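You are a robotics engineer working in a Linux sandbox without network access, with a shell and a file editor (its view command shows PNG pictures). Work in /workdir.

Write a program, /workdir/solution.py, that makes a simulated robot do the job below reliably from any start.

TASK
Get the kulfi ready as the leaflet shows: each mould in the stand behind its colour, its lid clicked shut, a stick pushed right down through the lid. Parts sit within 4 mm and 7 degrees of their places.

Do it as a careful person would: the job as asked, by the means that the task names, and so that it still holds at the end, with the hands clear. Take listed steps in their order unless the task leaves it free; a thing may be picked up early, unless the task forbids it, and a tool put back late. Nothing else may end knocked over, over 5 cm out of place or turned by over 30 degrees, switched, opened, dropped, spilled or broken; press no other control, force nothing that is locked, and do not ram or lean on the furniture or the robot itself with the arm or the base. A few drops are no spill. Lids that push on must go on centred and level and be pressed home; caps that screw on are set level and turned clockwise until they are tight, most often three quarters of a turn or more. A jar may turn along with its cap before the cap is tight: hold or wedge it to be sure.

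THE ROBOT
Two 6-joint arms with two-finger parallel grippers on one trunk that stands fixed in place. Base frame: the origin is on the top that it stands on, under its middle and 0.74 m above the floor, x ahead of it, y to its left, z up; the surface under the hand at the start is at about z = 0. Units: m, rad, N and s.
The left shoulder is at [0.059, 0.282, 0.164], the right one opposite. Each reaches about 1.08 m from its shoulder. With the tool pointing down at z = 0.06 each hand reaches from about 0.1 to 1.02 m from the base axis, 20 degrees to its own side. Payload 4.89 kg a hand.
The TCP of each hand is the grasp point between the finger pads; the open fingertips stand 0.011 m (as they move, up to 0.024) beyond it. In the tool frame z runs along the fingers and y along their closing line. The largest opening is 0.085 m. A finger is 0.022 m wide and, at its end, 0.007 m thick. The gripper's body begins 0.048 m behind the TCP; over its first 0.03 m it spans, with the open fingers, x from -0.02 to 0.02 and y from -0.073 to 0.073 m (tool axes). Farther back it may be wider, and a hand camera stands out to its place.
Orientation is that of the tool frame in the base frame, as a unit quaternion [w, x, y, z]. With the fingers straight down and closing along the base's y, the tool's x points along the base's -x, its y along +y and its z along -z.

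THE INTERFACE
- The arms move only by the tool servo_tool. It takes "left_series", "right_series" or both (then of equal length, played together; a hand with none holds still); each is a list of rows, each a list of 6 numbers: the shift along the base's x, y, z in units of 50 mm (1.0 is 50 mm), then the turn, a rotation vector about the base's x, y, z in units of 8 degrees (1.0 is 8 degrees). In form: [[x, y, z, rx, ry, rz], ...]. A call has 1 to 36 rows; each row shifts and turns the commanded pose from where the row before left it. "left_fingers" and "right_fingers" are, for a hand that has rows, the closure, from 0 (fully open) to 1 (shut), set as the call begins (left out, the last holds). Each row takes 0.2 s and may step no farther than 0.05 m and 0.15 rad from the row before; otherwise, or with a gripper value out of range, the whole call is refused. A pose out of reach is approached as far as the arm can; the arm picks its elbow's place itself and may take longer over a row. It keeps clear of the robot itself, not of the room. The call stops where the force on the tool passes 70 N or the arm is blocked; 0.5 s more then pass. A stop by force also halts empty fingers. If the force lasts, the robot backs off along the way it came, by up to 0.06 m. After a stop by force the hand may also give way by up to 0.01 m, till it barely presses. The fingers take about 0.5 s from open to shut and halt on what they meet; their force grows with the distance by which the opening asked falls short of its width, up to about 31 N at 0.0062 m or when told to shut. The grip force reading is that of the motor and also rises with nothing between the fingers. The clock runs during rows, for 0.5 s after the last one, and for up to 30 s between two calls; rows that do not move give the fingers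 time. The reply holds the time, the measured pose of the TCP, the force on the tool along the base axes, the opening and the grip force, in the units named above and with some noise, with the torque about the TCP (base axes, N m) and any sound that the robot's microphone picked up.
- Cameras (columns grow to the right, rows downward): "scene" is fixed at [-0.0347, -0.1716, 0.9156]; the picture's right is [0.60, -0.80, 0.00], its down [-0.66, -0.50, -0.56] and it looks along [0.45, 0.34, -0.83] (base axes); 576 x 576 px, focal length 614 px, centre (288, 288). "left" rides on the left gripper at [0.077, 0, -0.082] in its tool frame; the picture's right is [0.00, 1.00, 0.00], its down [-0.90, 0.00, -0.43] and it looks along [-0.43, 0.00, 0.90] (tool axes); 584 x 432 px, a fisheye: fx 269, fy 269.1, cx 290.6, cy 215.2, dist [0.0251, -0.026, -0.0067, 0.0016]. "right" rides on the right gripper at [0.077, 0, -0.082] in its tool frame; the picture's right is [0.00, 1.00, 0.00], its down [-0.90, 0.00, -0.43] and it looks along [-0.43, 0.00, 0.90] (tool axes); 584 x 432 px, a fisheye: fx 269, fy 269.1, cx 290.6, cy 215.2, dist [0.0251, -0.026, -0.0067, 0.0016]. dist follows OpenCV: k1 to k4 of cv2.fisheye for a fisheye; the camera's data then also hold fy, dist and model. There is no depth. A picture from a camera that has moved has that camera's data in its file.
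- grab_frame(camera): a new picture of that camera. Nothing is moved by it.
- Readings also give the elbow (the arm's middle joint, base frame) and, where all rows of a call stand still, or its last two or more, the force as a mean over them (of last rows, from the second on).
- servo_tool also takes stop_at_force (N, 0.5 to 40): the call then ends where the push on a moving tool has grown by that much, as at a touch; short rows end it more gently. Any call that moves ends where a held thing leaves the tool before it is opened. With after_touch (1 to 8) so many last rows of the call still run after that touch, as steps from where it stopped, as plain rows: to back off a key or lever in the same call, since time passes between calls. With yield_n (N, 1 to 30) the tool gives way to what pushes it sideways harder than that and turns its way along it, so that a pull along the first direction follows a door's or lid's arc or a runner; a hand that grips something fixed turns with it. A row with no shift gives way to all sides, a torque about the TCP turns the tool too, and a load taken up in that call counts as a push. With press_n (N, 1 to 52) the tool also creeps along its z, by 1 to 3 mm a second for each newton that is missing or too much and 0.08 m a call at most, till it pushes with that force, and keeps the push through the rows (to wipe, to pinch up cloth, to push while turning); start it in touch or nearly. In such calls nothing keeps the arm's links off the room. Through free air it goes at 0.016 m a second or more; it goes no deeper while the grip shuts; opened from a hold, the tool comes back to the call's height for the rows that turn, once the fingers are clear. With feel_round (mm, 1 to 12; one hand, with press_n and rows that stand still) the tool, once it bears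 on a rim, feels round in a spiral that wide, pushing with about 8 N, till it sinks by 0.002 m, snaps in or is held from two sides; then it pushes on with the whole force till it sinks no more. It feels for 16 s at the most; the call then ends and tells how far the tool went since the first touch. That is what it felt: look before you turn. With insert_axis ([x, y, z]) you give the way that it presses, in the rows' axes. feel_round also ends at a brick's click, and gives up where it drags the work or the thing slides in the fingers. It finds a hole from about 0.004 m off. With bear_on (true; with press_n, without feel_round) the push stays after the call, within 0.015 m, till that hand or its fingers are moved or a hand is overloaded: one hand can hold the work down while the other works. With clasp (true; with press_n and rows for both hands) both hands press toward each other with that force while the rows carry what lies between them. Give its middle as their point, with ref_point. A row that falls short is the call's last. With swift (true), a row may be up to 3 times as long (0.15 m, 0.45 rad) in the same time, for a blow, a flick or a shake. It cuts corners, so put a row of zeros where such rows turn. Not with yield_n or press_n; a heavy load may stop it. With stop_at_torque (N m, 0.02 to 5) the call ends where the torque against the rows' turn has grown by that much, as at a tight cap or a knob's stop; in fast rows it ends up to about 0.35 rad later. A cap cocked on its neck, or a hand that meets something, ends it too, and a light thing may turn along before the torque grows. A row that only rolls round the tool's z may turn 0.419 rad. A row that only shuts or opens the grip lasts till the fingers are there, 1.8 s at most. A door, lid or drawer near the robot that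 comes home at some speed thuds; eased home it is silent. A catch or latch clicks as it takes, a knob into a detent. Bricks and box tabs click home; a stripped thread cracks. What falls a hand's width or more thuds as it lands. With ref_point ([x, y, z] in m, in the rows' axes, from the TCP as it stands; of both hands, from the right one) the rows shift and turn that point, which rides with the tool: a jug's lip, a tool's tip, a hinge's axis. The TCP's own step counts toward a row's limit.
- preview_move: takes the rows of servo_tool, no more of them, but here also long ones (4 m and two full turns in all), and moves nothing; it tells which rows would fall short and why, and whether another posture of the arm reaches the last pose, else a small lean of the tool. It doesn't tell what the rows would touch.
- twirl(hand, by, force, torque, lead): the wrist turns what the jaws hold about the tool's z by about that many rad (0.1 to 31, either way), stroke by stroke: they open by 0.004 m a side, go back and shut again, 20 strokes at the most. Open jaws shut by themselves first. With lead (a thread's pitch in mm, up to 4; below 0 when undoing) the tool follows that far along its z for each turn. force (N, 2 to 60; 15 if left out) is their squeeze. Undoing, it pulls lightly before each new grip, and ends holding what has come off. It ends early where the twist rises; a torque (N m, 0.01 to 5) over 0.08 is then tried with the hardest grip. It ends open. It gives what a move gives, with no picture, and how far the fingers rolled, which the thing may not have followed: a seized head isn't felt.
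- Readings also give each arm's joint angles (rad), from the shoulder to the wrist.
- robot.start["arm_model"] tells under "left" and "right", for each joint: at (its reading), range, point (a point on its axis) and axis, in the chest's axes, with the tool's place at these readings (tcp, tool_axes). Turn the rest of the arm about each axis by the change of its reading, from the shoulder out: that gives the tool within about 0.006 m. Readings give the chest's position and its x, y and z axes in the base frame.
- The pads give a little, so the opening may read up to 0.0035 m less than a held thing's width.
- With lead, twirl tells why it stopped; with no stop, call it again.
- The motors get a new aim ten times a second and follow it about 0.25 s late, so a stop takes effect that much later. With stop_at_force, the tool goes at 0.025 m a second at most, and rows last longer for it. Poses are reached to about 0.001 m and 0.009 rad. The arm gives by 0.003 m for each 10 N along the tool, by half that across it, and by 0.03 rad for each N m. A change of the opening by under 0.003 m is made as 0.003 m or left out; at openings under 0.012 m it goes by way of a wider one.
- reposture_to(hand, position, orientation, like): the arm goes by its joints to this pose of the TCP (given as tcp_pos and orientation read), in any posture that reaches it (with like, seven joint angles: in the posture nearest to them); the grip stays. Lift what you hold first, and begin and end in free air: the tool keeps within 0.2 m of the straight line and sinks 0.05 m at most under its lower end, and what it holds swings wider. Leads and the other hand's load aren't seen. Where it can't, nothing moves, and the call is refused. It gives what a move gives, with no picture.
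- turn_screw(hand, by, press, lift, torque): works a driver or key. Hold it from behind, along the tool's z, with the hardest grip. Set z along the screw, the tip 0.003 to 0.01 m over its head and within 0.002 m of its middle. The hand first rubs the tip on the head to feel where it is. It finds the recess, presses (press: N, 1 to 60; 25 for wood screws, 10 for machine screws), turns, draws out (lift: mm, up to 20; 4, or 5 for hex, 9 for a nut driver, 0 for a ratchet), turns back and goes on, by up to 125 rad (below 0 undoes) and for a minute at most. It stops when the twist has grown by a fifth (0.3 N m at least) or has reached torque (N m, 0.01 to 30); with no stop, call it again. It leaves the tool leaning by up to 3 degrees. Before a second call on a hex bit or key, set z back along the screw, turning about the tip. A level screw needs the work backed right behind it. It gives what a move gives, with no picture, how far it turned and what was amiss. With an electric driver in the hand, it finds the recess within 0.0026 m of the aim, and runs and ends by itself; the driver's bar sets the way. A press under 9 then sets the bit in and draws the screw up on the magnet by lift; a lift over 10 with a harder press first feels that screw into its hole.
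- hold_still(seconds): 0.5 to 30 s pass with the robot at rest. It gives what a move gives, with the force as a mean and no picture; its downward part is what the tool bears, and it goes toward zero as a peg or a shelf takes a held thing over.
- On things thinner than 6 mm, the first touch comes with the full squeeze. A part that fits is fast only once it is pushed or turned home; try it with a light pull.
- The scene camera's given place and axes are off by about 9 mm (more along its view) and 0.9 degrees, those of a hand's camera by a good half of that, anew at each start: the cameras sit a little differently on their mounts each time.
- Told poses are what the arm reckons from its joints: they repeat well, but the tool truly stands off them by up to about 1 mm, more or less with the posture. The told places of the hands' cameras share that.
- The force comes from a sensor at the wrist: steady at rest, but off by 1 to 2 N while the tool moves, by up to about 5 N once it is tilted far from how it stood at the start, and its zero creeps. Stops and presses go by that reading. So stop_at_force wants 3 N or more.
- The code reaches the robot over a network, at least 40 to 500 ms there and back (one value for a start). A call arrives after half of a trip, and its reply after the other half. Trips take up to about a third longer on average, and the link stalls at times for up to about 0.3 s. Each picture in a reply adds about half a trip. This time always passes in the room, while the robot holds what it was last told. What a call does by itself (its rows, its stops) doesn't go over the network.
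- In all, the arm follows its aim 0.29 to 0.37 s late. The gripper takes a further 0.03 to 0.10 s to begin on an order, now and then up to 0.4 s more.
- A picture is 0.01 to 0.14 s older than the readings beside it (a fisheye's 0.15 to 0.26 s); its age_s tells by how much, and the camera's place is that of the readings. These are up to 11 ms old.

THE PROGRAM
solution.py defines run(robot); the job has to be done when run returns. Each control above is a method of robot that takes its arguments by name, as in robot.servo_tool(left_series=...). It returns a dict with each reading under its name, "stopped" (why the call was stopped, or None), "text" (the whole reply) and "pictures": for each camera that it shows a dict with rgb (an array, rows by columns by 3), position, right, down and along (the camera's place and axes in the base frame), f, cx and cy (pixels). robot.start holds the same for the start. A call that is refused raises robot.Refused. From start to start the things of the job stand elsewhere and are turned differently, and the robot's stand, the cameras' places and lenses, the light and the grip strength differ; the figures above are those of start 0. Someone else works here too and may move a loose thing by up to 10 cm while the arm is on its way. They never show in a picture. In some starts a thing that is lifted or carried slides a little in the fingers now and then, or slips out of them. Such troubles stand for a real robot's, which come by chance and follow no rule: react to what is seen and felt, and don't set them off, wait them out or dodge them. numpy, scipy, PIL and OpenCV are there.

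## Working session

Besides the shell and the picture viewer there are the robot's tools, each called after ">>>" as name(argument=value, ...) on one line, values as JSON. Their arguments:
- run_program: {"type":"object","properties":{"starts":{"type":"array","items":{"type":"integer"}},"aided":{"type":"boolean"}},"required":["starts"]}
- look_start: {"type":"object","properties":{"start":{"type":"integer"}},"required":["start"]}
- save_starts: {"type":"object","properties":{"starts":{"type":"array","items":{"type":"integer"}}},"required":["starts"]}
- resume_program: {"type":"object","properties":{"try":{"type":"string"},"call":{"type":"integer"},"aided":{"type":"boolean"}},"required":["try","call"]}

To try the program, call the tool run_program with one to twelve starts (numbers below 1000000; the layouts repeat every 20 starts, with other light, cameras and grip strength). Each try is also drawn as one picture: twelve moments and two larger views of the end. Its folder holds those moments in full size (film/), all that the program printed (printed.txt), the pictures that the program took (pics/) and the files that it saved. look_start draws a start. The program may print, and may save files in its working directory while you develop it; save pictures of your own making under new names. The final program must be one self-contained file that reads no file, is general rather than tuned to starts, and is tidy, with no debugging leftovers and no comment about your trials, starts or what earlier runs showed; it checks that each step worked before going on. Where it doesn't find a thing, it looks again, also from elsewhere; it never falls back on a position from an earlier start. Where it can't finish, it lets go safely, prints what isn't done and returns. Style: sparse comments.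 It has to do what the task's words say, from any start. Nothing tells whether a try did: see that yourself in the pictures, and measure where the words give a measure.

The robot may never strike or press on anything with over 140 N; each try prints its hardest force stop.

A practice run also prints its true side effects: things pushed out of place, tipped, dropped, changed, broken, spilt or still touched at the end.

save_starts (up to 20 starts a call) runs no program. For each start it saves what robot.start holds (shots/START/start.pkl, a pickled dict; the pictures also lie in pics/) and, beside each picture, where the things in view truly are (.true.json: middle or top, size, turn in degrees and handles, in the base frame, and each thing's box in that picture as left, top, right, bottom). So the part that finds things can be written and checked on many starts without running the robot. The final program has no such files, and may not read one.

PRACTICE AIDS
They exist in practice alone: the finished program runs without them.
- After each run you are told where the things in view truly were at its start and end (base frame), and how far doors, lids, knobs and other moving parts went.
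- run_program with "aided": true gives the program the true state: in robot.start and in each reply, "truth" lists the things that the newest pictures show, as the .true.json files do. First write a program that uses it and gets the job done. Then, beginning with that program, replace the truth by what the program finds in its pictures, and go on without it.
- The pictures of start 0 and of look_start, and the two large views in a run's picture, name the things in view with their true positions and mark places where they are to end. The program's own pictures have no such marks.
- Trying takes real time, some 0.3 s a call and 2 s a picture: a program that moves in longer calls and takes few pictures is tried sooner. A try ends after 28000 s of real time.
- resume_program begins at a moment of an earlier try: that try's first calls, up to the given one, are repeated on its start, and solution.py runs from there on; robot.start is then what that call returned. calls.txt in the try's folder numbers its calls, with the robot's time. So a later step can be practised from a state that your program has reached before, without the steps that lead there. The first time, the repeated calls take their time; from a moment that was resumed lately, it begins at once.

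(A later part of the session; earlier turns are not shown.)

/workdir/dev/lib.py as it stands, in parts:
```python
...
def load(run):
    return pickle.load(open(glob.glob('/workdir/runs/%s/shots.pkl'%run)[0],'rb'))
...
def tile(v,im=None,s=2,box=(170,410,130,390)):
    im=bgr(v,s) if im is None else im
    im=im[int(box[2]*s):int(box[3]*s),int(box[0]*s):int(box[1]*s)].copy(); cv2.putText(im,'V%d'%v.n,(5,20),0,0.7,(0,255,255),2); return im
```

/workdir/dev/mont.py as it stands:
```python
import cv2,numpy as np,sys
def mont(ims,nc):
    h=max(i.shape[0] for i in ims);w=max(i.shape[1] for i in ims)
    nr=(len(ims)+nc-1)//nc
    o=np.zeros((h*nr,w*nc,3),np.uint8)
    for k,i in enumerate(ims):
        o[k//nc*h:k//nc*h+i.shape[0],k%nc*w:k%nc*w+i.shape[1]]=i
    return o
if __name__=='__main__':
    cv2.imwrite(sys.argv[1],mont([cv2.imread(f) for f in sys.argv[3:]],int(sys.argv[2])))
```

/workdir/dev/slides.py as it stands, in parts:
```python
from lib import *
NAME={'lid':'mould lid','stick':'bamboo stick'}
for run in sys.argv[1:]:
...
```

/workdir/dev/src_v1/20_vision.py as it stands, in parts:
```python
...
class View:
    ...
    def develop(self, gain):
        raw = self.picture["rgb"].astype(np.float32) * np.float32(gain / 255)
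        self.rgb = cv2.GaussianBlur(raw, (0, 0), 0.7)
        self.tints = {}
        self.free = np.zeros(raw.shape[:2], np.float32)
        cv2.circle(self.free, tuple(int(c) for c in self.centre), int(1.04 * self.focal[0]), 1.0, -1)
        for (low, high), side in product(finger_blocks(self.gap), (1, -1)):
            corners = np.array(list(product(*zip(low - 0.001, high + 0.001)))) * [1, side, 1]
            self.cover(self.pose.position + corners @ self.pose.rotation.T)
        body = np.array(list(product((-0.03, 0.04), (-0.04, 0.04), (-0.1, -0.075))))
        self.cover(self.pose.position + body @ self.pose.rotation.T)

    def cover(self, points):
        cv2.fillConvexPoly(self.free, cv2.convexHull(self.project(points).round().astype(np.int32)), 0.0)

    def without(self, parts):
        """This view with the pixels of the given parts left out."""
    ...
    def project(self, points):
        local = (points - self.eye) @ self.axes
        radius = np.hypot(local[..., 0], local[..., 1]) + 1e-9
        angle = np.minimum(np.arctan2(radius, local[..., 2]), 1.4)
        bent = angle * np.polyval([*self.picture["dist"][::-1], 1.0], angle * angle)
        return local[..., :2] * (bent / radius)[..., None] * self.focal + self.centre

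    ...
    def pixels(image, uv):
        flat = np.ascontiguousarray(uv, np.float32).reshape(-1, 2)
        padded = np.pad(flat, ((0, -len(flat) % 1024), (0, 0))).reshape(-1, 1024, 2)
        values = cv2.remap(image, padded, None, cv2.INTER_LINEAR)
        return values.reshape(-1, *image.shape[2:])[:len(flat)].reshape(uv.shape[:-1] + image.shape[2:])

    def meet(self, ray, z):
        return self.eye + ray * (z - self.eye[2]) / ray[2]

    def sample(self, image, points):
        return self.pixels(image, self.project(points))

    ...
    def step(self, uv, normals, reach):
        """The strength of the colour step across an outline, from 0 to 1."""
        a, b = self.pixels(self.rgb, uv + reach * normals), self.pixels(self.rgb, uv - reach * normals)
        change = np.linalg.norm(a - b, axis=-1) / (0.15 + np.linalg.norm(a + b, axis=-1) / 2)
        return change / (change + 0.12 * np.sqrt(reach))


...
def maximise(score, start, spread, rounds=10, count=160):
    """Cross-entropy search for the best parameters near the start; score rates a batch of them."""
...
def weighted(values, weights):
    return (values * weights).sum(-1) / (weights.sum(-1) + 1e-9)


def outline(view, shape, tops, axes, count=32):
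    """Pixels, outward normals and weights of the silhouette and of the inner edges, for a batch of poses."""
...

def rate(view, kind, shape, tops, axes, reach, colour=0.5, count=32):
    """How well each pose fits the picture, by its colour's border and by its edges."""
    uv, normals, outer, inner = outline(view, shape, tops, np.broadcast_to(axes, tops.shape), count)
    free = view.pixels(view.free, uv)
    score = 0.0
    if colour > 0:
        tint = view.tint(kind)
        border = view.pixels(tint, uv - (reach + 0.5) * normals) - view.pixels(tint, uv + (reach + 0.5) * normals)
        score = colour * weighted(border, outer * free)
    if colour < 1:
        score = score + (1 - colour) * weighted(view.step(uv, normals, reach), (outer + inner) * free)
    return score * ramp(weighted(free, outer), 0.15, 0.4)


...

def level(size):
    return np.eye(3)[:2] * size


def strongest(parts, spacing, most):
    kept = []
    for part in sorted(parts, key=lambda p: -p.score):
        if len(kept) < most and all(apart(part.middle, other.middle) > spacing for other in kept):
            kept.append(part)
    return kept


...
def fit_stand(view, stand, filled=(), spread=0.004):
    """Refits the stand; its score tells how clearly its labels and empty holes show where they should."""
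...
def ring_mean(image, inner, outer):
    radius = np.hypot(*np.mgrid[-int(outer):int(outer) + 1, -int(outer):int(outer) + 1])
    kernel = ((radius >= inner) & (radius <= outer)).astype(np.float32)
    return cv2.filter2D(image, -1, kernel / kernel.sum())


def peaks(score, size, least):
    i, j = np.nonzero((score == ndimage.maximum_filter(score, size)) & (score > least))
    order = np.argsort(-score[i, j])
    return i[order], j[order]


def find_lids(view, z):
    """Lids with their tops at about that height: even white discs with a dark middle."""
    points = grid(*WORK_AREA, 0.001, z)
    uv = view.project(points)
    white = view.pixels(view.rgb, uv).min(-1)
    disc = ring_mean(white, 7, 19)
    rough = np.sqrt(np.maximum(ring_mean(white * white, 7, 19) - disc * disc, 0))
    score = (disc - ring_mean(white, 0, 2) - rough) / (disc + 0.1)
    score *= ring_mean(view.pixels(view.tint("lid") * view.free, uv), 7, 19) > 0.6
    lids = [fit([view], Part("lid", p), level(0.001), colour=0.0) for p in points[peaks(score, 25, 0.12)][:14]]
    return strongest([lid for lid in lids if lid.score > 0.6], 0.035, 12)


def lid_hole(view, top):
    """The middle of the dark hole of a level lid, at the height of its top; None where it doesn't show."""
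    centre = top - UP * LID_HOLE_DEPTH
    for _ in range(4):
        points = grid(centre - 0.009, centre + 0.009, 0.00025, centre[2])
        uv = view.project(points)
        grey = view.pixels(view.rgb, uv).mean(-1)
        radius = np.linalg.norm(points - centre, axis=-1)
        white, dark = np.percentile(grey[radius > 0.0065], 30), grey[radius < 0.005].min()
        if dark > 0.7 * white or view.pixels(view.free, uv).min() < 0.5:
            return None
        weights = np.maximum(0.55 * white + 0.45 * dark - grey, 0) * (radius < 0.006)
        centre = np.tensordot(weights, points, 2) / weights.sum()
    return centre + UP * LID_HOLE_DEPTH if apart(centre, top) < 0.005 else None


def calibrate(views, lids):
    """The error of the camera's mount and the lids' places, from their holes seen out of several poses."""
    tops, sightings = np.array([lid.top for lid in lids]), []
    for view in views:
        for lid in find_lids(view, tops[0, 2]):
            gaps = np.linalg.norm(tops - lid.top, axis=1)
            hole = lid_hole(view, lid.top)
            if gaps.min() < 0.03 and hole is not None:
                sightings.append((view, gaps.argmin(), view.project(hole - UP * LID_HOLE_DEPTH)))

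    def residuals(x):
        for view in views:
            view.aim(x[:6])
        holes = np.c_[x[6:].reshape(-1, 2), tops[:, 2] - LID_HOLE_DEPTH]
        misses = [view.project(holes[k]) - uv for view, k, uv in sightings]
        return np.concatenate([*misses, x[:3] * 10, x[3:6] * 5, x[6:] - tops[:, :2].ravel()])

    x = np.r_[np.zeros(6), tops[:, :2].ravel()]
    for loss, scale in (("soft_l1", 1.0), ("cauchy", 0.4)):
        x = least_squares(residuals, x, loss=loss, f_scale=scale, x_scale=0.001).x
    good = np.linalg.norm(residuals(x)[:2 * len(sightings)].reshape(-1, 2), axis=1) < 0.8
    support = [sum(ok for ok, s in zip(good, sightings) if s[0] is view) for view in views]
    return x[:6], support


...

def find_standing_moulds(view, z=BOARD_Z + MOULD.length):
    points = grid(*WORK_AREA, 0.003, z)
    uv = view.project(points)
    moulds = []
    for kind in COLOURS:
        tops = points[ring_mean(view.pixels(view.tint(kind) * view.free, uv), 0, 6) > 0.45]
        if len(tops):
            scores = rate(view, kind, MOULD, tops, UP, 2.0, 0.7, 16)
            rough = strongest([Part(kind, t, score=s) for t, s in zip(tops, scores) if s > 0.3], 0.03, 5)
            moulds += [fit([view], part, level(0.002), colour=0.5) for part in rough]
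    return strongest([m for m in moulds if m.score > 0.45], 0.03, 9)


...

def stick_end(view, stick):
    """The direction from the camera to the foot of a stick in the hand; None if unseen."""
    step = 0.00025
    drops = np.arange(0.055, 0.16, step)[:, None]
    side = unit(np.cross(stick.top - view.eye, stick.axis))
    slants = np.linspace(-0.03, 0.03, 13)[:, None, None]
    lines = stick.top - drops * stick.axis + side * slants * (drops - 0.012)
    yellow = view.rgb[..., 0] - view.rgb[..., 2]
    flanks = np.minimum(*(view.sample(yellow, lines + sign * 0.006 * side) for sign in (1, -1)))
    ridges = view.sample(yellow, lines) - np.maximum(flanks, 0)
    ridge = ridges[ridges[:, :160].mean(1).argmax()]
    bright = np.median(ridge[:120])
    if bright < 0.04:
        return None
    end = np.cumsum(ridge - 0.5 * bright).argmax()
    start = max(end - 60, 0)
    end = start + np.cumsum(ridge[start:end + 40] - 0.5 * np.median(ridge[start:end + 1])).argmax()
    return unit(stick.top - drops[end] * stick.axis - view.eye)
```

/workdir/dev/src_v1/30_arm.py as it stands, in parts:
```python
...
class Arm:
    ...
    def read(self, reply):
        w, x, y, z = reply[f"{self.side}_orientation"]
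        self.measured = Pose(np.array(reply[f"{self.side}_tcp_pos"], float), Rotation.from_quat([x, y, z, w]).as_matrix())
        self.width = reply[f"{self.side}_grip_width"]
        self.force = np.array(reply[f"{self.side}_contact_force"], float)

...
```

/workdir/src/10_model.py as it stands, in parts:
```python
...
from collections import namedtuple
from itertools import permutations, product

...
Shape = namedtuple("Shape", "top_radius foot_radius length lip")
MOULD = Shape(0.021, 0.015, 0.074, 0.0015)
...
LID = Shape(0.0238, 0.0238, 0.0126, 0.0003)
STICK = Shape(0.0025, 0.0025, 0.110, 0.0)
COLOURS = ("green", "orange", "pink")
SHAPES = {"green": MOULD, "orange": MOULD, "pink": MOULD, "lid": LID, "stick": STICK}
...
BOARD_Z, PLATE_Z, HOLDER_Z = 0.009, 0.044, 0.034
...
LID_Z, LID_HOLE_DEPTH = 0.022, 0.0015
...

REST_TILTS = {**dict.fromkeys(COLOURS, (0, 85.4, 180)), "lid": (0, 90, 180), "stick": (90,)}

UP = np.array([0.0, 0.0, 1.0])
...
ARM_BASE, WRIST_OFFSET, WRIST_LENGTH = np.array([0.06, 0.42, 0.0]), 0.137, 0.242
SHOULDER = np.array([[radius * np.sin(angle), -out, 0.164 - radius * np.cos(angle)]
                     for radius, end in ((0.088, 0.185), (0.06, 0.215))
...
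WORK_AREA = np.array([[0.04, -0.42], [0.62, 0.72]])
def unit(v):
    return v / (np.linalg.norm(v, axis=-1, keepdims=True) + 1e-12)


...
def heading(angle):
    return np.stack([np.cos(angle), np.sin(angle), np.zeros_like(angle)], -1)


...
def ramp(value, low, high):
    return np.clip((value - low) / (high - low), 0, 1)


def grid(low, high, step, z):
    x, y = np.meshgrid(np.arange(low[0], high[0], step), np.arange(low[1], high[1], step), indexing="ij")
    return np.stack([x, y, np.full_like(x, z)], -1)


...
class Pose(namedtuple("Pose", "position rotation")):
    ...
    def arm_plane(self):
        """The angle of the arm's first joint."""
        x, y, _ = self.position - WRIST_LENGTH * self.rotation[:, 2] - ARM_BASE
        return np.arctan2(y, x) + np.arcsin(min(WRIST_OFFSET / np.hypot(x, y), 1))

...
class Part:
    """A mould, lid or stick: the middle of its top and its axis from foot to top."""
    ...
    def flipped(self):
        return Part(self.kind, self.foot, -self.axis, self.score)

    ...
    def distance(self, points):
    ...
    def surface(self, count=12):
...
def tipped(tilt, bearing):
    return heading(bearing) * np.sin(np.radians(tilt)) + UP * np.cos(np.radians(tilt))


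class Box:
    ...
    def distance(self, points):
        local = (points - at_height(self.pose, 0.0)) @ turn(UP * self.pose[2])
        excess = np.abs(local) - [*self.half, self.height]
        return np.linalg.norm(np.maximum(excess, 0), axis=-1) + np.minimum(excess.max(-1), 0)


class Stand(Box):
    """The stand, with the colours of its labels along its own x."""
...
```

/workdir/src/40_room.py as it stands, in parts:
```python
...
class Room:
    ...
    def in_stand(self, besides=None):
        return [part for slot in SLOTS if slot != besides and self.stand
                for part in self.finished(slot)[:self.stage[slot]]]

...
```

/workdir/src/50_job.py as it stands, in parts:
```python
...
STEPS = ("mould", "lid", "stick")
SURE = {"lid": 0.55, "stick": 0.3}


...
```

View /workdir/dev/m1.png

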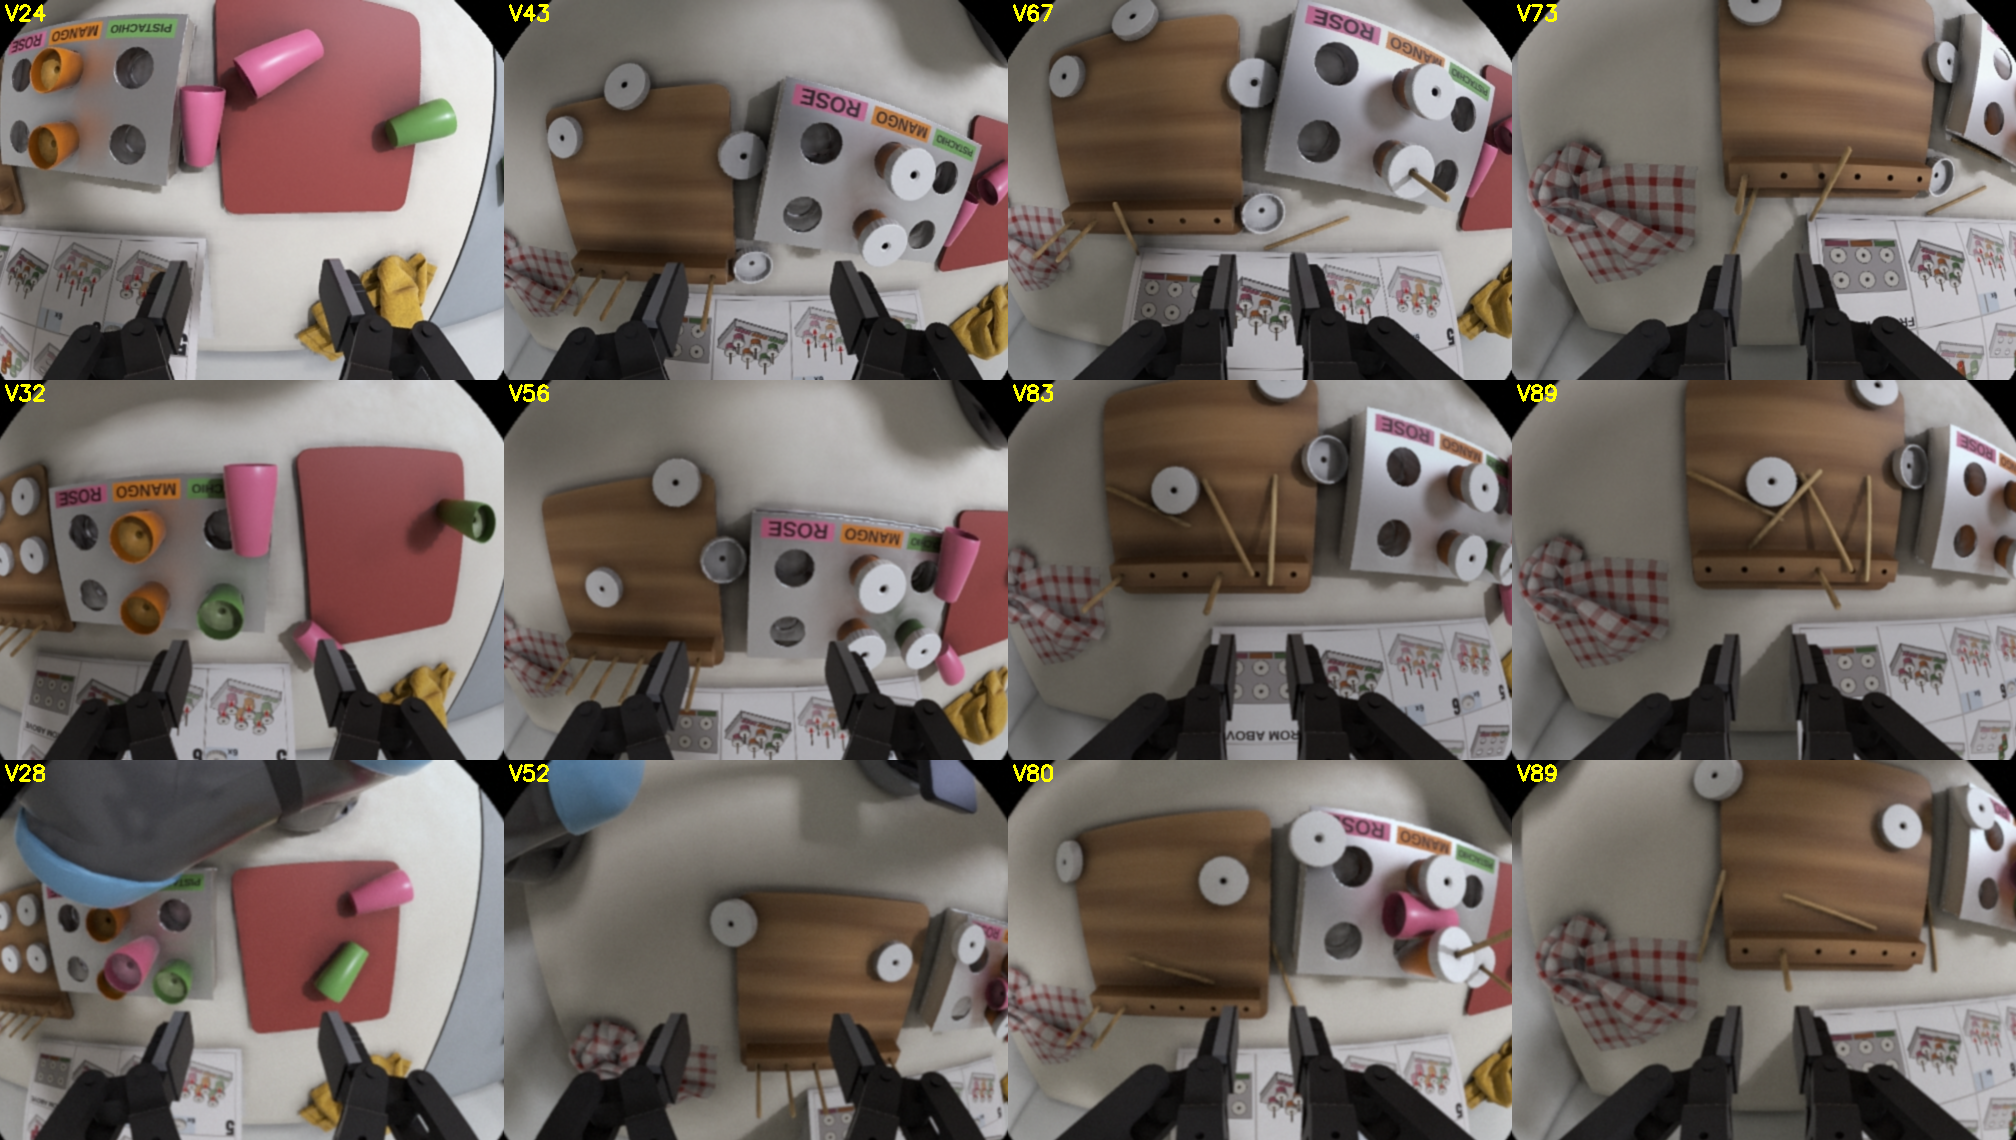

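```bash
cd /workdir; cp -r src dev/src_v2; python3 - <<'E'
s=open('src/20_vision.py').read()
a=s.index("def rate(view"); b=s.index("def level(size)")
s=s[:a]+'''def rate_outline(view, kind, shape, tops, axes, reach, count):
    """How well each pose fits the picture by its edges and its colour's border, and how much of it is in view."""
    uv, normals, outer, inner = outline(view, shape, tops, axes, count)
    free = view.pixels(view.free, uv)
    score = weighted(view.step(uv, normals, reach), (outer + inner) * free)
    if kind in COLOURS:
        tint, share = view.tint(kind), min(0.15 * reach, 0.6)
        border = view.pixels(tint, uv - (reach + 0.5) * normals) - view.pixels(tint, uv + (reach + 0.5) * normals)
        score = (1 - share) * score + share * weighted(border, outer * free)
    return score, weighted(free, outer)


def streak(view, points, axes):
    """How much a thin bamboo-coloured line along the axes shows at the points; and whether they show."""
    side = unit(np.cross(points - view.eye, axes)) * 0.005
    uv = view.project(points)
    shift = view.project(points + side) - uv
    middle, left, right = (view.pixels(view.rgb, uv + s * shift) for s in (0, 1, -1))
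    ridge = np.sqrt(np.maximum(((middle - left) * (middle - right)).sum(-1), 0))
    ridge /= 0.1 + np.linalg.norm(middle, axis=-1)
    return ridge / (ridge + 0.12) * view.pixels(view.tint("stick"), uv), view.pixels(view.free, uv)


def rate_streak(view, tops, axes):
    """The same for sticks; the foot of an upright one is taken to be hidden."""
    upright = axes[:, 2:] > 0.9
    drops = np.linspace(0.003, np.where(upright, 0.075, STICK.length - 0.003)[:, 0], 14).T
    drops = np.c_[drops, np.tile([-0.004, -0.01, STICK.length + 0.004, STICK.length + 0.01], (len(tops), 1))]
    line, free = streak(view, tops[:, None] - drops[..., None] * axes[:, None], axes[:, None])
    beyond = (line * free)[:, 14:] * np.where(upright, [1, 1, 0, 0], 1)
    return weighted(line[:, :14], free[:, :14]) - 0.1 * beyond.sum(1), free[:, :14].mean(1)


def rate(views, kind, tops, axes, reach=2.0, count=40, shape=None):
    """How well each pose fits the views that show it."""
    axes = np.broadcast_to(axes, tops.shape)
    scores, shown = np.array([rate_streak(view, tops, axes) if kind == "stick" else
                              rate_outline(view, kind, shape or SHAPES[kind], tops, axes, reach, count)
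                              for view in views]).transpose(1, 0, 2)
    shown = ramp(shown, 0.15, 0.4)
    mean = (scores * shown).sum(0) / np.maximum(shown.sum(0), min(len(views), 2))
    return (2 * mean + np.minimum(np.where(shown > 0.9, scores, 1).min(0), mean)) / 3


def fit(views, part, moves, tilts=(), pivot=0.0):
    """Refits a part; it may have made the moves, and the tilts about a point that far under its top."""
    moves, tilts = np.reshape(moves, (-1, 3)), np.reshape(tilts, (-1, 3))

    def poses(x):
        axes = Rotation.from_rotvec(x[:, len(moves):] @ tilts).apply(part.axis)
        return part.top + x[:, :len(moves)] @ moves + pivot * (axes - part.axis), axes

    def score(x, reach):
        return rate(views, part.kind, *poses(x), reach, shape=part.shape)

    size = len(moves) + len(tilts)
    x = maximise(lambda x: score(x, 2.5) - 0.002 * (x ** 2).sum(1), np.zeros(size), np.ones(size), 2 + size)
    x = maximise(lambda x: score(x, 1.0), x, np.full(size, 0.2), 3 + size)[None]
    tops, axes = poses(x)
    return Part(part.kind, tops[0], axes[0], float(score(x, 2.0)[0]), part.shape)


def fit_freely(views, part, spread):
    side = unit(np.cross(part.axis, [0.6, 0.7, 0.39]))
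    tilts = np.array([side, np.cross(part.axis, side)]) * spread / max(part.shape.length / 2, 0.024)
    return fit(views, part, np.eye(3) * spread, tilts, part.shape.length / 2)


'''+s[b:]
s=s.replace("fit([view], Part(\"lid\", p), level(0.001), colour=0.0)","fit([view], Part(\"lid\", p), level(0.001))")
a=s.index("def find_lids"); b=s.index("def lid_hole")
s=s[:a]+'''def dark_spots(view, area, z, ring):
    """Points at that height where the view shows a dark spot in an even white ring (in mm)."""
    points = grid(*area, 0.001, z)
    uv = view.project(points)
    white = view.pixels(view.rgb, uv).min(-1)
    disc = ring_mean(white, 7, ring)
    rough = np.sqrt(np.maximum(ring_mean(white * white, 7, ring) - disc * disc, 0))
    score = (disc - ring_mean(white, 0, 2) - rough) / (disc + 0.1)
    score *= ring_mean(view.pixels(view.tint("lid") * view.free, uv), 7, ring) > 0.6
    return points[peaks(score, 25, 0.1)][:14]


def find_level_lids(view):
    lids = [fit([view], Part("lid", top), level(0.001)) for top in dark_spots(view, WORK_AREA, LID_Z, 19)]
    return strongest([lid for lid in lids if lid.score > 0.6], 0.035, 12)


'''+s[b:]
s=s.replace("find_lids(view, tops[0, 2])","find_level_lids(view)")
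a=s.index("def find_standing_moulds"); b=s.index("def stick_end")
s=s[:a]+'''def directions(tilts, step):
    return np.array([tipped(tilt, bearing) for tilt in tilts for bearing in
                     np.linspace(0, 2 * np.pi, 1 + int(360 / step * np.sin(np.radians(tilt))), endpoint=False)])


def best_of(views, kind, tops, axes, spacing, most):
    """The best few of many rough poses, each somewhere else."""
    if not len(tops):
        return []
    scores = np.concatenate([rate(views, kind, tops[k:k + 4000], axes[k:k + 4000], 3.5, 16)
                             for k in range(0, len(tops), 4000)])
    order = [k for k in np.argsort(-scores)[:1500] if scores[k] > 0.6 * SURE[kind]]
    return strongest([Part(kind, tops[k], axes[k], scores[k]) for k in order], spacing, most)


def rough_moulds(views, kind, area):
    middles = np.concatenate([grid(*area, 0.006, z).reshape(-1, 3) for z in (0.023, 0.044, 0.064)])
    tints = [view.sample(cv2.blur(np.maximum(view.tint(kind), 1 - view.free), (11, 11)), middles) for view in views]
    shown = sum(view.sample(view.free * view.tint(kind), middles) for view in views)
    middles = middles[(np.min(tints, 0) > 0.6) & (shown > 0.6 * min(len(views), 2))][:1200]
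    axes = directions((0, 50, 85, 180), 15)
    tops = middles[:, None] + axes * MOULD.length / 2
    return best_of(views, kind, tops.reshape(-1, 3), np.tile(axes, (len(middles), 1)), 0.025, 5)


def rough_lids(views, area):
    holes = np.array([view.meet(spot - view.eye, z) for view in views for spot in dark_spots(view, area, 0.02, 10)
                      for z in np.arange(0.002, 0.062, 0.005)]).reshape(-1, 1, 3)
    axes = directions((0, 20, 40, 60, 80), 25)
    tops = np.concatenate([holes + axes * LID_HOLE_DEPTH, holes + axes * (LID.length - 0.002)])
    return best_of(views, "lid", tops.reshape(-1, 3), np.tile(axes, (len(tops), 1)), 0.02, 10)


def stick_lines(view, area):
    """Lines, on the board's level, along which the view shows something like a stick."""
    points = grid(*area, 0.0015, BOARD_Z)
    bearings = np.radians(np.arange(0, 180, 4))
    scores = []
    for x, y, _ in heading(bearings):
        line, free = streak(view, points, np.array([x, y, 0.0]))
        kernel = np.zeros((49, 49), np.float32)
        cv2.line(kernel, *(tuple(int(round(16 * (24 + s * 24 * c))) for c in (y, x)) for s in (1, -1)), 1.0, shift=4)
        scores.append(cv2.filter2D((line * free).astype(np.float32), -1, kernel / kernel.sum()))
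    scores = np.array(scores)
    i, j = (index[:25] for index in peaks(scores.max(0), 15, 0.22))
    return points[i, j], heading(bearings[scores[:, i, j].argmax(0)])


def rough_sticks(views, area):
    """Sticks where the planes meet in which two views see a line."""
    tops, axes = [], []
    for (a, (points, lines)), (b, others) in combinations([(view, stick_lines(view, area)) for view in views], 2):
        normals = unit(np.cross(others[0] - b.eye, others[1]))
        for point, line in zip(points, lines):
            crossings = unit(np.cross(normals, np.cross(point - a.eye, line)))
            depths = normals @ (b.eye - a.eye) / (normals @ (point - a.eye) + 1e-9)
            for axis, middle in zip(crossings * np.copysign(1, crossings[:, 2:]), a.eye + np.outer(depths, point - a.eye)):
                if -0.01 < middle[2] < 0.16:
                    tops += [middle + axis * shift for shift in np.arange(0.025, 0.09, 0.01)]
                    axes += [axis] * (len(tops) - len(axes))
    return best_of(views, "stick", np.array(tops), np.array(axes), 0.012, 16)


def find_standing_sticks(views, area):
    points = grid(*area, 0.002, BOARD_Z + STICK.length)
    score = rate(views, "stick", points.reshape(-1, 3), UP).reshape(points.shape[:2])
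    sticks = [fit(views, Part("stick", top), level(0.001)) for top in points[peaks(score, 11, 0.2)][:10]]
    return strongest([stick for stick in sticks if stick.score > SURE["stick"]], 0.02, 10)


'''+s[b:]
s=s.replace("from itertools import permutations","from itertools import combinations, permutations")
s=s.replace('''        self.cover(self.pose.position + body @ self.pose.rotation.T)
''','''        self.cover(self.pose.position + body @ self.pose.rotation.T)
        outward = heading(self.pose.arm_plane() - np.pi / 2)
        housing = Part("stick", ARM_BASE + UP * SHOULDER_Z + outward * HOUSING.length, outward, shape=HOUSING)
        for a, b in pairwise(housing.surface(24).reshape(-1, 24, 3)):
            self.cover(np.r_[a, b])
''')
open('src/20_vision.py','w').write(s)
s=open('src/10_model.py').read()
s=s.replace("from itertools import permutations, product","from itertools import combinations, pairwise, permutations, product")
s=s.replace('''SHOULDER = np.array([[radius * np.sin(angle), -out, 0.164 - radius''','''SHOULDER_Z, HOUSING = 0.164, Shape(0.06, 0.06, 0.215, 0.0)
SHOULDER = np.array([[radius * np.sin(angle), -out, SHOULDER_Z - radius''')
s=s.replace('''REST_TILTS =''','''SURE = {**dict.fromkeys(COLOURS, 0.45), "lid": 0.55, "stick": 0.33}
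REST_TILTS =''')
open('src/10_model.py','w').write(s)
s=open('src/50_job.py').read()
s=s.replace('SURE = {"lid": 0.55, "stick": 0.3}\n','')
open('src/50_job.py','w').write(s)
E
cat > dev/f1.py <<'E'
from lib import *
NAME={'lid':'mould lid','stick':'bamboo stick'}
def truths(vs,kind):
    T={}
    for v in vs:
        for t in v.truth or []:
            if t['name']==NAME.get(kind,kind+' mould'): T[tuple(t['centre'])]=t
    return list(T.values())
def cases(kinds):
    for r in ('012_start48','013_start40','013_start41','013_start52'):
        S=load(r); M=pickle.load(open('runs/%s/marks.pkl'%r,'rb'))
        for m in M:
            if m[0] in kinds:
                vs=[view(S,k) for k in m[2]]; d=S[m[2][0]]
                room=Room(); room.stand=Stand(d['stand'],('pink','orange','green')); room.stage=d['stage']
                for order in (('pink','orange','green'),('green','orange','pink')):
                    st=Stand(d['stand'],order)
                    if fit_stand(view(S,0),st).score>0.4: room.stand=st
                vs2=[v.without(room.in_stand()) for v in vs]
                yield r,m,vs2,room,np.array([m[1][:2]-0.18,m[1][:2]+0.18])
def report(p,T):
    t=min(T,key=lambda t:np.linalg.norm(t['centre']-p.middle)) if T else None
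    e=np.linalg.norm(t['centre']-p.middle) if t else 1
    return '%s %.2f z%.0f t%.0f '%(p.kind[:2],p.score,p.middle[2]*1e3,p.tilt)+('e%.1f/t%d'%(e*1e3,t['tilt']) if e<0.02 else 'X(%.0f,%.0f)'%tuple(p.middle[:2]*1e3))
if __name__=='__main__':
  for r,m,vs,room,area in cases(COLOURS):
    t0=time.time(); out=[]
    for kind in COLOURS:
        T=truths(vs,kind)
        ps=[max((fit_freely(vs,q,0.004) for q in (p,p.flipped())),key=lambda q:q.score) for p in rough_moulds(vs,kind,area)]
        out+=[report(p,T) for p in ps]
        out+=['MISS %s %s'%(kind,t['centre']) for t in T if np.abs(np.array(t['centre'][:2])-m[1][:2]).max()<0.18 and all(np.linalg.norm(t['centre']-p.middle)>0.02 for p in ps+room.in_stand()) and not (abs(t['centre'][2]-0.045)<0.002 and room.stand.distance(np.array(t['centre']))<0.003)]
    print(r[9:],m[2][0],'%.0fs'%(time.time()-t0),' | '.join(out))
E
python3 dev/f1.py
```

```text
48 13 6s gr 0.71 z29 t82 e1.6/t84 | gr 0.40 z11 t38 X(212,305) | gr 0.54 z54 t61 X(378,215) | gr 0.71 z29 t82 e1.5/t84 | gr 0.38 z66 t49 X(349,232) | or 0.78 z29 t81 e1.4/t84 | or 0.67 z46 t1 e1.9/t0 | or 0.50 z15 t49 X(370,542) | or 0.78 z29 t81 e1.4/t84 | or 0.78 z29 t81 e1.4/t84 | pi 0.65 z46 t1 e1.2/t0 | pi 0.67 z45 t1 e1.6/t0 | pi 0.41 z38 t123 X(238,243) | pi 0.55 z48 t33 e18.9/t0 | pi 0.37 z24 t50 X(230,244)
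48 19 5s gr 0.74 z29 t84 e1.7/t84 | gr 0.74 z29 t84 e1.9/t84 | gr 0.42 z25 t46 X(383,215) | gr 0.41 z18 t45 X(237,311) | gr 0.37 z29 t85 X(206,329) | or 0.74 z29 t82 e1.9/t84 | or 0.67 z18 t83 e1.7/t84 | or 0.45 z12 t63 X(333,436) | or 0.74 z29 t82 e1.9/t84 | or 0.64 z19 t86 e1.0/t84 | pi 0.72 z29 t84 e1.8/t84 | pi 0.53 z7 t37 X(391,446) | pi 0.72 z29 t84 e1.9/t84 | pi 0.56 z43 t7 e5.6/t0 | pi 0.46 z11 t35 X(398,431)
48 25 5s gr 0.74 z29 t83 e2.0/t84 | gr 0.39 z18 t47 X(208,331) | gr 0.42 z16 t5 X(228,323) | gr 0.39 z36 t130 X(391,224) | gr 0.66 z25 t92 e3.4/t84 | or 0.59 z18 t105 e4.3/t84 | or 0.40 z22 t80 X(293,391) | or 0.41 z21 t77 e14.7/t84 | or 0.40 z17 t34 X(415,258) | or 0.34 z33 t51 X(318,244) | pi 0.64 z64 t84 e1.5/t84 | pi 0.70 z31 t82 e2.9/t84 | pi 0.48 z61 t165 X(365,378) | pi 0.31 z39 t49 X(271,153) | pi 0.40 z57 t71 X(275,194)
40 10 5s gr 0.76 z27 t86 e1.6/t86 | gr 0.57 z23 t126 e5.3/t86 | gr 0.76 z27 t86 e1.6/t86 | gr 0.52 z30 t112 e4.8/t86 | gr 0.66 z28 t106 e1.7/t86 | or 0.73 z46 t1 e2.2/t0 | or 0.69 z45 t0 e2.2/t0 | or 0.58 z47 t35 e18.6/t0 | pi 0.76 z30 t82 e3.4/t84 | pi 0.76 z30 t82 e3.4/t84 | pi 0.48 z35 t1 e12.6/t0 | pi 0.44 z56 t175 X(315,447) | pi 0.33 z26 t131 X(391,397)
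40 23 5s gr 0.71 z28 t84 e1.3/t86 | gr 0.35 z37 t59 X(249,286) | gr 0.34 z37 t83 X(274,297) | gr 0.71 z28 t84 e1.4/t86 | or 0.47 z29 t129 X(556,565) | or 0.45 z24 t89 X(582,536) | or 0.43 z33 t46 X(592,505) | or 0.42 z53 t90 X(244,215) | or 0.43 z43 t135 X(553,551) | pi 0.69 z23 t81 e3.2/t81 | pi 0.61 z30 t84 e1.6/t84 | pi 0.36 z15 t71 X(339,356) | pi 0.69 z23 t81 e3.1/t81 | pi 0.37 z48 t168 X(314,400)
41 13 3s gr 0.71 z44 t1 e2.9/t0 | or 0.69 z45 t1 e1.6/t0 | or 0.71 z45 t1 e2.3/t0 | or 0.61 z46 t41 X(309,368) | or 0.55 z50 t38 e19.7/t0 | pi 0.67 z47 t0 e1.3/t0 | pi 0.63 z42 t2 e5.3/t0 | pi 0.63 z42 t2 e5.3/t0
41 26 3s gr 0.32 z47 t59 X(289,263) | gr 0.35 z23 t49 X(280,286) | or 0.40 z24 t50 X(280,211) | pi 0.68 z28 t84 e1.3/t85 | pi 0.58 z48 t2 e1.7/t0 | pi 0.68 z28 t84 e1.3/t85 | pi 0.68 z28 t84 e1.3/t85 | pi 0.41 z34 t51 X(282,492)
41 31 3s or 0.37 z22 t38 X(283,185) | or 0.34 z40 t60 X(287,215) | pi 0.68 z64 t84 e1.2/t84 | pi 0.64 z27 t82 e0.5/t85 | pi 0.50 z5 t28 X(492,416) | pi 0.39 z42 t95 X(266,128) | pi 0.43 z48 t16 X(448,383)
52 22 2s gr 0.37 z25 t53 X(195,284) | or 0.43 z22 t38 X(192,204) | pi 0.58 z78 t1 e3.5/t0 | pi 0.38 z39 t74 X(195,117) | pi 0.35 z44 t83 X(194,154) | pi 0.35 z22 t79 X(186,110)
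52 27 4s gr 0.76 z30 t85 e2.4/t84 | gr 0.55 z11 t22 X(327,480) | gr 0.75 z32 t82 e4.4/t84 | gr 0.71 z37 t83 e9.1/t84 | gr 0.44 z25 t150 X(182,283) | pi 0.65 z29 t83 e1.5/t84 | pi 0.47 z15 t38 X(196,556) | pi 0.65 z30 t82 e2.2/t84 | pi 0.43 z13 t29 X(184,547)
```

```bash
cd /workdir; cat > dev/f2.py <<'E'
from f1 import *
kind=sys.argv[1]
for r,m,vs,room,area in cases((kind,)):
    t0=time.time(); T=truths(vs,kind)
    rough=rough_lids(vs,area) if kind=='lid' else rough_sticks(vs,area)
    t1=time.time()
    ps=[fit_freely(vs,p,0.003) for p in rough]
    ps=strongest(ps,0.012,20); out=[report(p,T) for p in ps]
    out+=['MISS %s t%d'%(t['centre'],t['tilt']) for t in T if np.abs(np.array(t['centre'][:2])-m[1][:2]).max()<0.18 and all(np.linalg.norm(t['centre']-p.middle)>0.02 for p in ps+room.in_stand()) and t['tilt']+(kind=='lid')>0]
    print(r[9:],m[2][0],'%.0f+%.0fs'%(t1-t0,time.time()-t1),' | '.join(o[3:] if o[0]!='M' else o for o in out))
E
python3 dev/f2.py lid & python3 dev/f2.py stick > dev/o2.txt; wait; cat dev/o2.txt | cut -c1-330
```

```text
48 33 1+1s 0.65 z50 t3 e1.2/t0 | 0.52 z56 t85 X(219,275) | 0.51 z50 t59 X(308,209) | 0.50 z24 t70 X(234,259) | 0.49 z50 t79 X(237,223) | 0.49 z21 t64 X(321,228) | 0.47 z6 t57 X(330,249) | 0.47 z10 t63 X(207,288) | 0.46 z0 t76 X(395,69) | 0.43 z36 t73 X(297,141)
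48 38 1+1s 0.73 z17 t2 e1.4/t0 | 0.69 z8 t6 X(285,56) | 0.67 z10 t70 X(414,252) | 0.67 z50 t6 e1.5/t0 | 0.60 z31 t43 X(395,232) | 0.55 z45 t37 X(237,225) | 0.53 z58 t56 X(378,211) | 0.51 z48 t29 X(213,-93) | 0.50 z4 t51 X(235,249) | 0.43 z27 t78 X(293,82)
48 43 1+1s 0.68 z50 t2 e1.5/t0 | 0.64 z11 t8 e3.8/t19 | 0.54 z2 t20 X(287,62) | 0.53 z2 t67 X(449,181) | 0.53 z43 t62 X(238,213) | 0.51 z34 t83 X(294,82) | 0.50 z29 t68 X(419,221) | 0.47 z16 t77 X(199,107) | 0.46 z59 t84 X(402,196) | 0.44 z44 t74 X(294,143)
48 48 1+1s 0.78 z16 t5 X(318,-126) | 0.76 z15 t3 e1.3/t0 | 0.68 z14 t23 e1.6/t19 | 0.58 z19 t47 X(285,65) | 0.55 z16 t85 X(304,26) | 0.55 z18 t68 X(311,58) | 0.54 z43 t73 X(342,51) | 0.54 z30 t59 X(271,57) | 0.50 z23 t89 X(364,63) | 0.50 z3 t40 X(426,-312)
40 37 1+1s 0.77 z16 t1 e1.3/t0 | 0.73 z12 t25 X(340,-141) | 0.70 z14 t17 e0.8/t18 | 0.63 z13 t19 X(430,72) | 0.61 z40 t32 X(410,63) | 0.51 z63 t67 X(404,41)
40 42 1+1s 0.71 z14 t18 e1.3/t18 | 0.68 z14 t20 X(295,66) | 0.61 z12 t21 X(432,74) | 0.53 z50 t65 X(374,247) | 0.49 z39 t45 X(470,-29) | 0.48 z25 t58 X(481,-2)
41 39 1+1s 0.77 z15 t3 e0.8/t0 | 0.74 z13 t27 X(340,-61) | 0.74 z16 t5 X(339,-140) | 0.74 z15 t1 e1.1/t0 | 0.71 z16 t8 e1.2/t0
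41 50 1+0s 0.78 z15 t4 X(344,-89) | 0.76 z15 t6 e1.3/t0 | 0.62 z17 t2 e2.4/t0
41 55 1+1s 0.74 z14 t44 X(344,-90) | 0.71 z16 t3 e0.5/t0 | 0.65 z17 t6 e3.1/t162 | 0.51 z22 t72 X(288,276) | 0.51 z48 t79 X(284,260)
52 35 1+1s 0.75 z18 t3 X(287,-59) | 0.75 z18 t4 e2.8/t0 | 0.69 z51 t0 e1.5/t0 | 0.53 z14 t71 X(196,275)
52 46 1+1s 0.78 z16 t3 X(242,8) | 0.69 z18 t2 e2.8/t0 | 0.66 z51 t6 e0.7/t0 | 0.48 z60 t80 X(299,183)
52 51 0+1s 0.72 z15 t6 X(243,9) | 0.71 z11 t3 e4.6/t23 | 0.56 z51 t55 X(35,-11) | 0.52 z8 t78 X(242,36) | 0.51 z29 t73 X(349,-323)
48 60 2+1s 0.59 z3 t94 X(351,1) | 0.55 z44 t94 X(388,238) | 0.55 z4 t83 X(334,2) | 0.54 z47 t87 e1.9/t90 | 0.53 z4 t94 X(364,2) | 0.53 z45 t94 X(372,241) | 0.47 z2 t86 X(221,2) | 0.47 z1 t87 X(205,1) | 0.44 z4 t88 X(311,2) | 0.44 z47 t73 X(304,241) | 0.43 z46 t90 X(303,72) | 0.41 z58 t91 X(318,232) | 0.40 z33 t79 X(291,252)
48 69 2+1s 0.67 z33 t85 X(396,-61) | 0.65 z28 t71 X(399,-75) | 0.61 z111 t89 X(347,-55) | 0.57 z91 t76 X(359,-48) | 0.57 z87 t92 X(361,-69) | 0.57 z114 t96 X(346,-32) | 0.57 z32 t89 X(395,-94) | 0.52 z114 t12 X(272,7) | 0.50 z141 t22 X(293,34) | 0.50 z141 t90 X(326,-40) | 0.46 z87 t89 X(362,-33) | 0.46 z46 t82 X(400,233) | 0.45 
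48 75 2+1s 0.59 z64 t4 X(378,-201) | 0.55 z-2 t16 X(398,-228) | 0.54 z41 t88 X(394,-58) | 0.54 z15 t90 X(296,-37) | 0.53 z32 t81 X(397,-71) | 0.53 z39 t73 X(394,-123) | 0.52 z87 t7 X(249,-161) | 0.52 z41 t81 X(394,-34) | 0.51 z137 t23 X(336,-99) | 0.51 z185 t34 X(319,-67) | 0.50 z41 t86 X(393,-155) | 0.49 z119 t31 X(315,-117) | 
40 48 2+1s 0.57 z10 t5 X(442,-107) | 0.55 z100 t83 X(420,-79) | 0.55 z1 t92 e2.9/t90 | 0.55 z34 t93 X(442,-25) | 0.55 z5 t56 X(279,-160) | 0.54 z36 t94 X(443,-58) | 0.50 z32 t96 X(442,-3) | 0.50 z33 t92 X(442,-43) | 0.47 z90 t79 X(425,-44) | 0.47 z95 t22 X(421,-66) | 0.47 z56 t91 e18.8/t0 | 0.46 z57 t85 e13.5/t0 | 0.43 z151 t82 
40 60 2+1s 0.62 z44 t61 e3.6/t118 | 0.59 z1 t88 e4.6/t90 | 0.58 z36 t90 X(442,-8) | 0.57 z65 t6 e4.4/t0 | 0.56 z73 t4 e9.1/t0 | 0.55 z125 t21 X(430,-38) | 0.54 z36 t97 X(442,-22) | 0.53 z36 t91 X(442,-50) | 0.45 z53 t61 e18.1/t0 | 0.41 z0 t1 X(249,-113) | 0.41 z94 t78 X(416,-45) | 0.38 z41 t88 X(416,-105) | 0.37 z40 t89 X(416,-1
40 66 2+1s 0.63 z34 t88 X(444,-12) | 0.61 z42 t61 e2.9/t119 | 0.59 z51 t56 e19.7/t119 | 0.56 z2 t90 e2.2/t90 | 0.56 z33 t90 X(445,-50) | 0.54 z36 t87 X(444,-25) | 0.54 z-13 t49 X(447,-111) | 0.49 z84 t77 X(416,-1) | 0.48 z88 t84 X(414,-27) | 0.47 z34 t93 X(444,8) | 0.44 z143 t91 X(362,1) | 0.44 z145 t83 X(362,-20) | MISS [0.394,
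40 72 2+1s 0.67 z-21 t26 X(446,-45) | 0.62 z44 t58 e3.0/t119 | 0.59 z6 t22 X(445,-58) | 0.58 z43 t80 X(443,-109) | 0.57 z38 t90 e17.8/t119 | 0.57 z68 t2 e4.6/t0 | 0.57 z35 t6 X(445,-147) | 0.55 z40 t77 X(444,-125) | 0.53 z66 t12 X(404,-63) | 0.50 z-13 t99 X(461,-18) | 0.46 z37 t89 X(444,-18) | 0.46 z-10 t71 X(462,-46) | 0.44 z8 
41 67 2+1s 0.65 z61 t2 e3.7/t0 | 0.65 z27 t68 e2.9/t109 | 0.63 z34 t73 e14.1/t109 | 0.59 z59 t1 e5.3/t0 | 0.55 z37 t88 X(443,-25) | 0.55 z25 t73 X(360,-45) | 0.53 z35 t90 X(444,-13) | 0.50 z34 t91 X(443,-97) | 0.50 z36 t89 X(443,-60) | 0.47 z142 t41 X(400,-61) | 0.46 z10 t20 X(369,-103) | 0.46 z35 t85 X(443,-111) | 0.44 z138 t38
41 76 2+1s 0.72 z120 t15 X(384,-18) | 0.65 z30 t70 e2.0/t109 | 0.63 z151 t14 X(424,-75) | 0.61 z58 t10 e15.7/t0 | 0.60 z-11 t12 X(431,-14) | 0.57 z11 t86 e3.4/t90 | 0.56 z36 t76 X(443,-16) | 0.56 z65 t5 e3.0/t0 | 0.56 z36 t90 X(443,-66) | 0.56 z9 t11 X(446,-126) | 0.55 z40 t89 X(442,-105) | 0.55 z28 t67 e17.9/t109
41 82 2+1s 0.69 z31 t71 e5.2/t109 | 0.65 z23 t93 e14.3/t90 | 0.60 z34 t74 X(398,-25) | 0.60 z27 t77 e12.6/t109 | 0.57 z24 t83 e14.0/t90 | 0.56 z131 t26 X(388,-59) | 0.55 z39 t89 X(442,-22) | 0.54 z40 t64 e10.6/t70 | 0.54 z38 t73 X(443,-56) | 0.51 z-25 t23 X(450,-145) | 0.49 z38 t75 X(443,-82) | 0.47 z39 t75 X(443,1) | 0.45 z9 t8
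41 88 2+1s 0.65 z20 t73 e9.1/t109 | 0.62 z28 t79 X(399,-24) | 0.62 z35 t74 X(444,-64) | 0.61 z-1 t5 X(429,-9) | 0.60 z36 t73 X(444,-44) | 0.59 z38 t76 X(443,-101) | 0.58 z35 t73 X(444,-78) | 0.58 z9 t85 e4.9/t90 | 0.58 z34 t91 X(444,-20) | 0.56 z40 t84 X(443,-117) | 0.56 z32 t82 X(413,-15) | 0.54 z19 t84 e2.3/t85 | 0.52 z26 t68 
52 63 2+1s 0.63 z32 t9 X(391,-133) | 0.57 z40 t91 X(391,-22) | 0.57 z15 t93 e9.0/t90 | 0.54 z81 t8 e17.1/t0 | 0.54 z35 t90 X(392,-46) | 0.51 z85 t6 X(377,-114) | 0.46 z-0 t15 X(256,-16) | 0.45 z38 t79 X(392,1) | 0.43 z36 t92 X(392,-81) | 0.42 z43 t85 X(366,-94) | 0.41 z157 t86 X(326,-54)
52 79 2+1s 0.62 z13 t89 e2.6/t90 | 0.60 z155 t7 X(281,58) | 0.59 z104 t88 X(340,-45) | 0.57 z67 t38 X(337,-112) | 0.54 z100 t57 X(333,-34) | 0.53 z21 t80 X(398,-72) | 0.52 z5 t94 e4.8/t90 | 0.52 z79 t83 X(357,-52) | 0.52 z157 t30 X(332,19) | 0.51 z27 t86 X(359,-103) | 0.50 z17 t77 X(401,-58) | 0.49 z13 t76 X(402,-36) | 0.48 z18 
52 88 2+1s 0.70 z16 t90 e5.0/t90 | 0.67 z37 t89 X(393,-23) | 0.66 z37 t90 X(393,-51) | 0.65 z37 t90 X(393,-78) | 0.64 z37 t88 X(392,-109) | 0.57 z18 t88 e19.1/t90 | 0.56 z166 t31 X(336,-106) | 0.56 z44 t81 X(391,1) | 0.47 z-1 t90 e9.7/t95 | 0.45 z90 t12 X(288,-26) | 0.45 z95 t92 X(368,-86)
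```

```bash
cd /workdir; python3 - <<'E'
import sys; sys.path.insert(0,'dev')
from lib import *
ims=[]
def crop(r,k,p,h=45,s=5.3):
    S=load(r); v=view(S,k); c=v.project(np.array(p)); x,y=int(c[0]),int(c[1])
    x=min(max(x,h),584-h); y=min(max(y,h),432-h)
    ims.append(tile(v,s=s,box=(x-h,x+h,y-h,y+h)))
for k in (55,56,57): crop('013_start41',k,(0.314,0.061,0.014))
crop('013_start40',67,(0.43,0.073,0.013))
for k in (42,44): crop('013_start40',k,(0.295,0.066,0.014))
crop('012_start48',39,(0.285,0.056,0.008)); crop('012_start48',49,(0.285,0.046,0.008))
for k in (88,89,90): crop('013_start52',k,(0.36,-0.06,0.02),70,3.4)
crop('013_start41',89,(0.39,-0.04,0.02),70,3.4)
ims=[cv2.resize(i,(476,476)) for i in ims]
cv2.imwrite('dev/m1.png',mont(ims,4))
E
```

```text
(no output)
```

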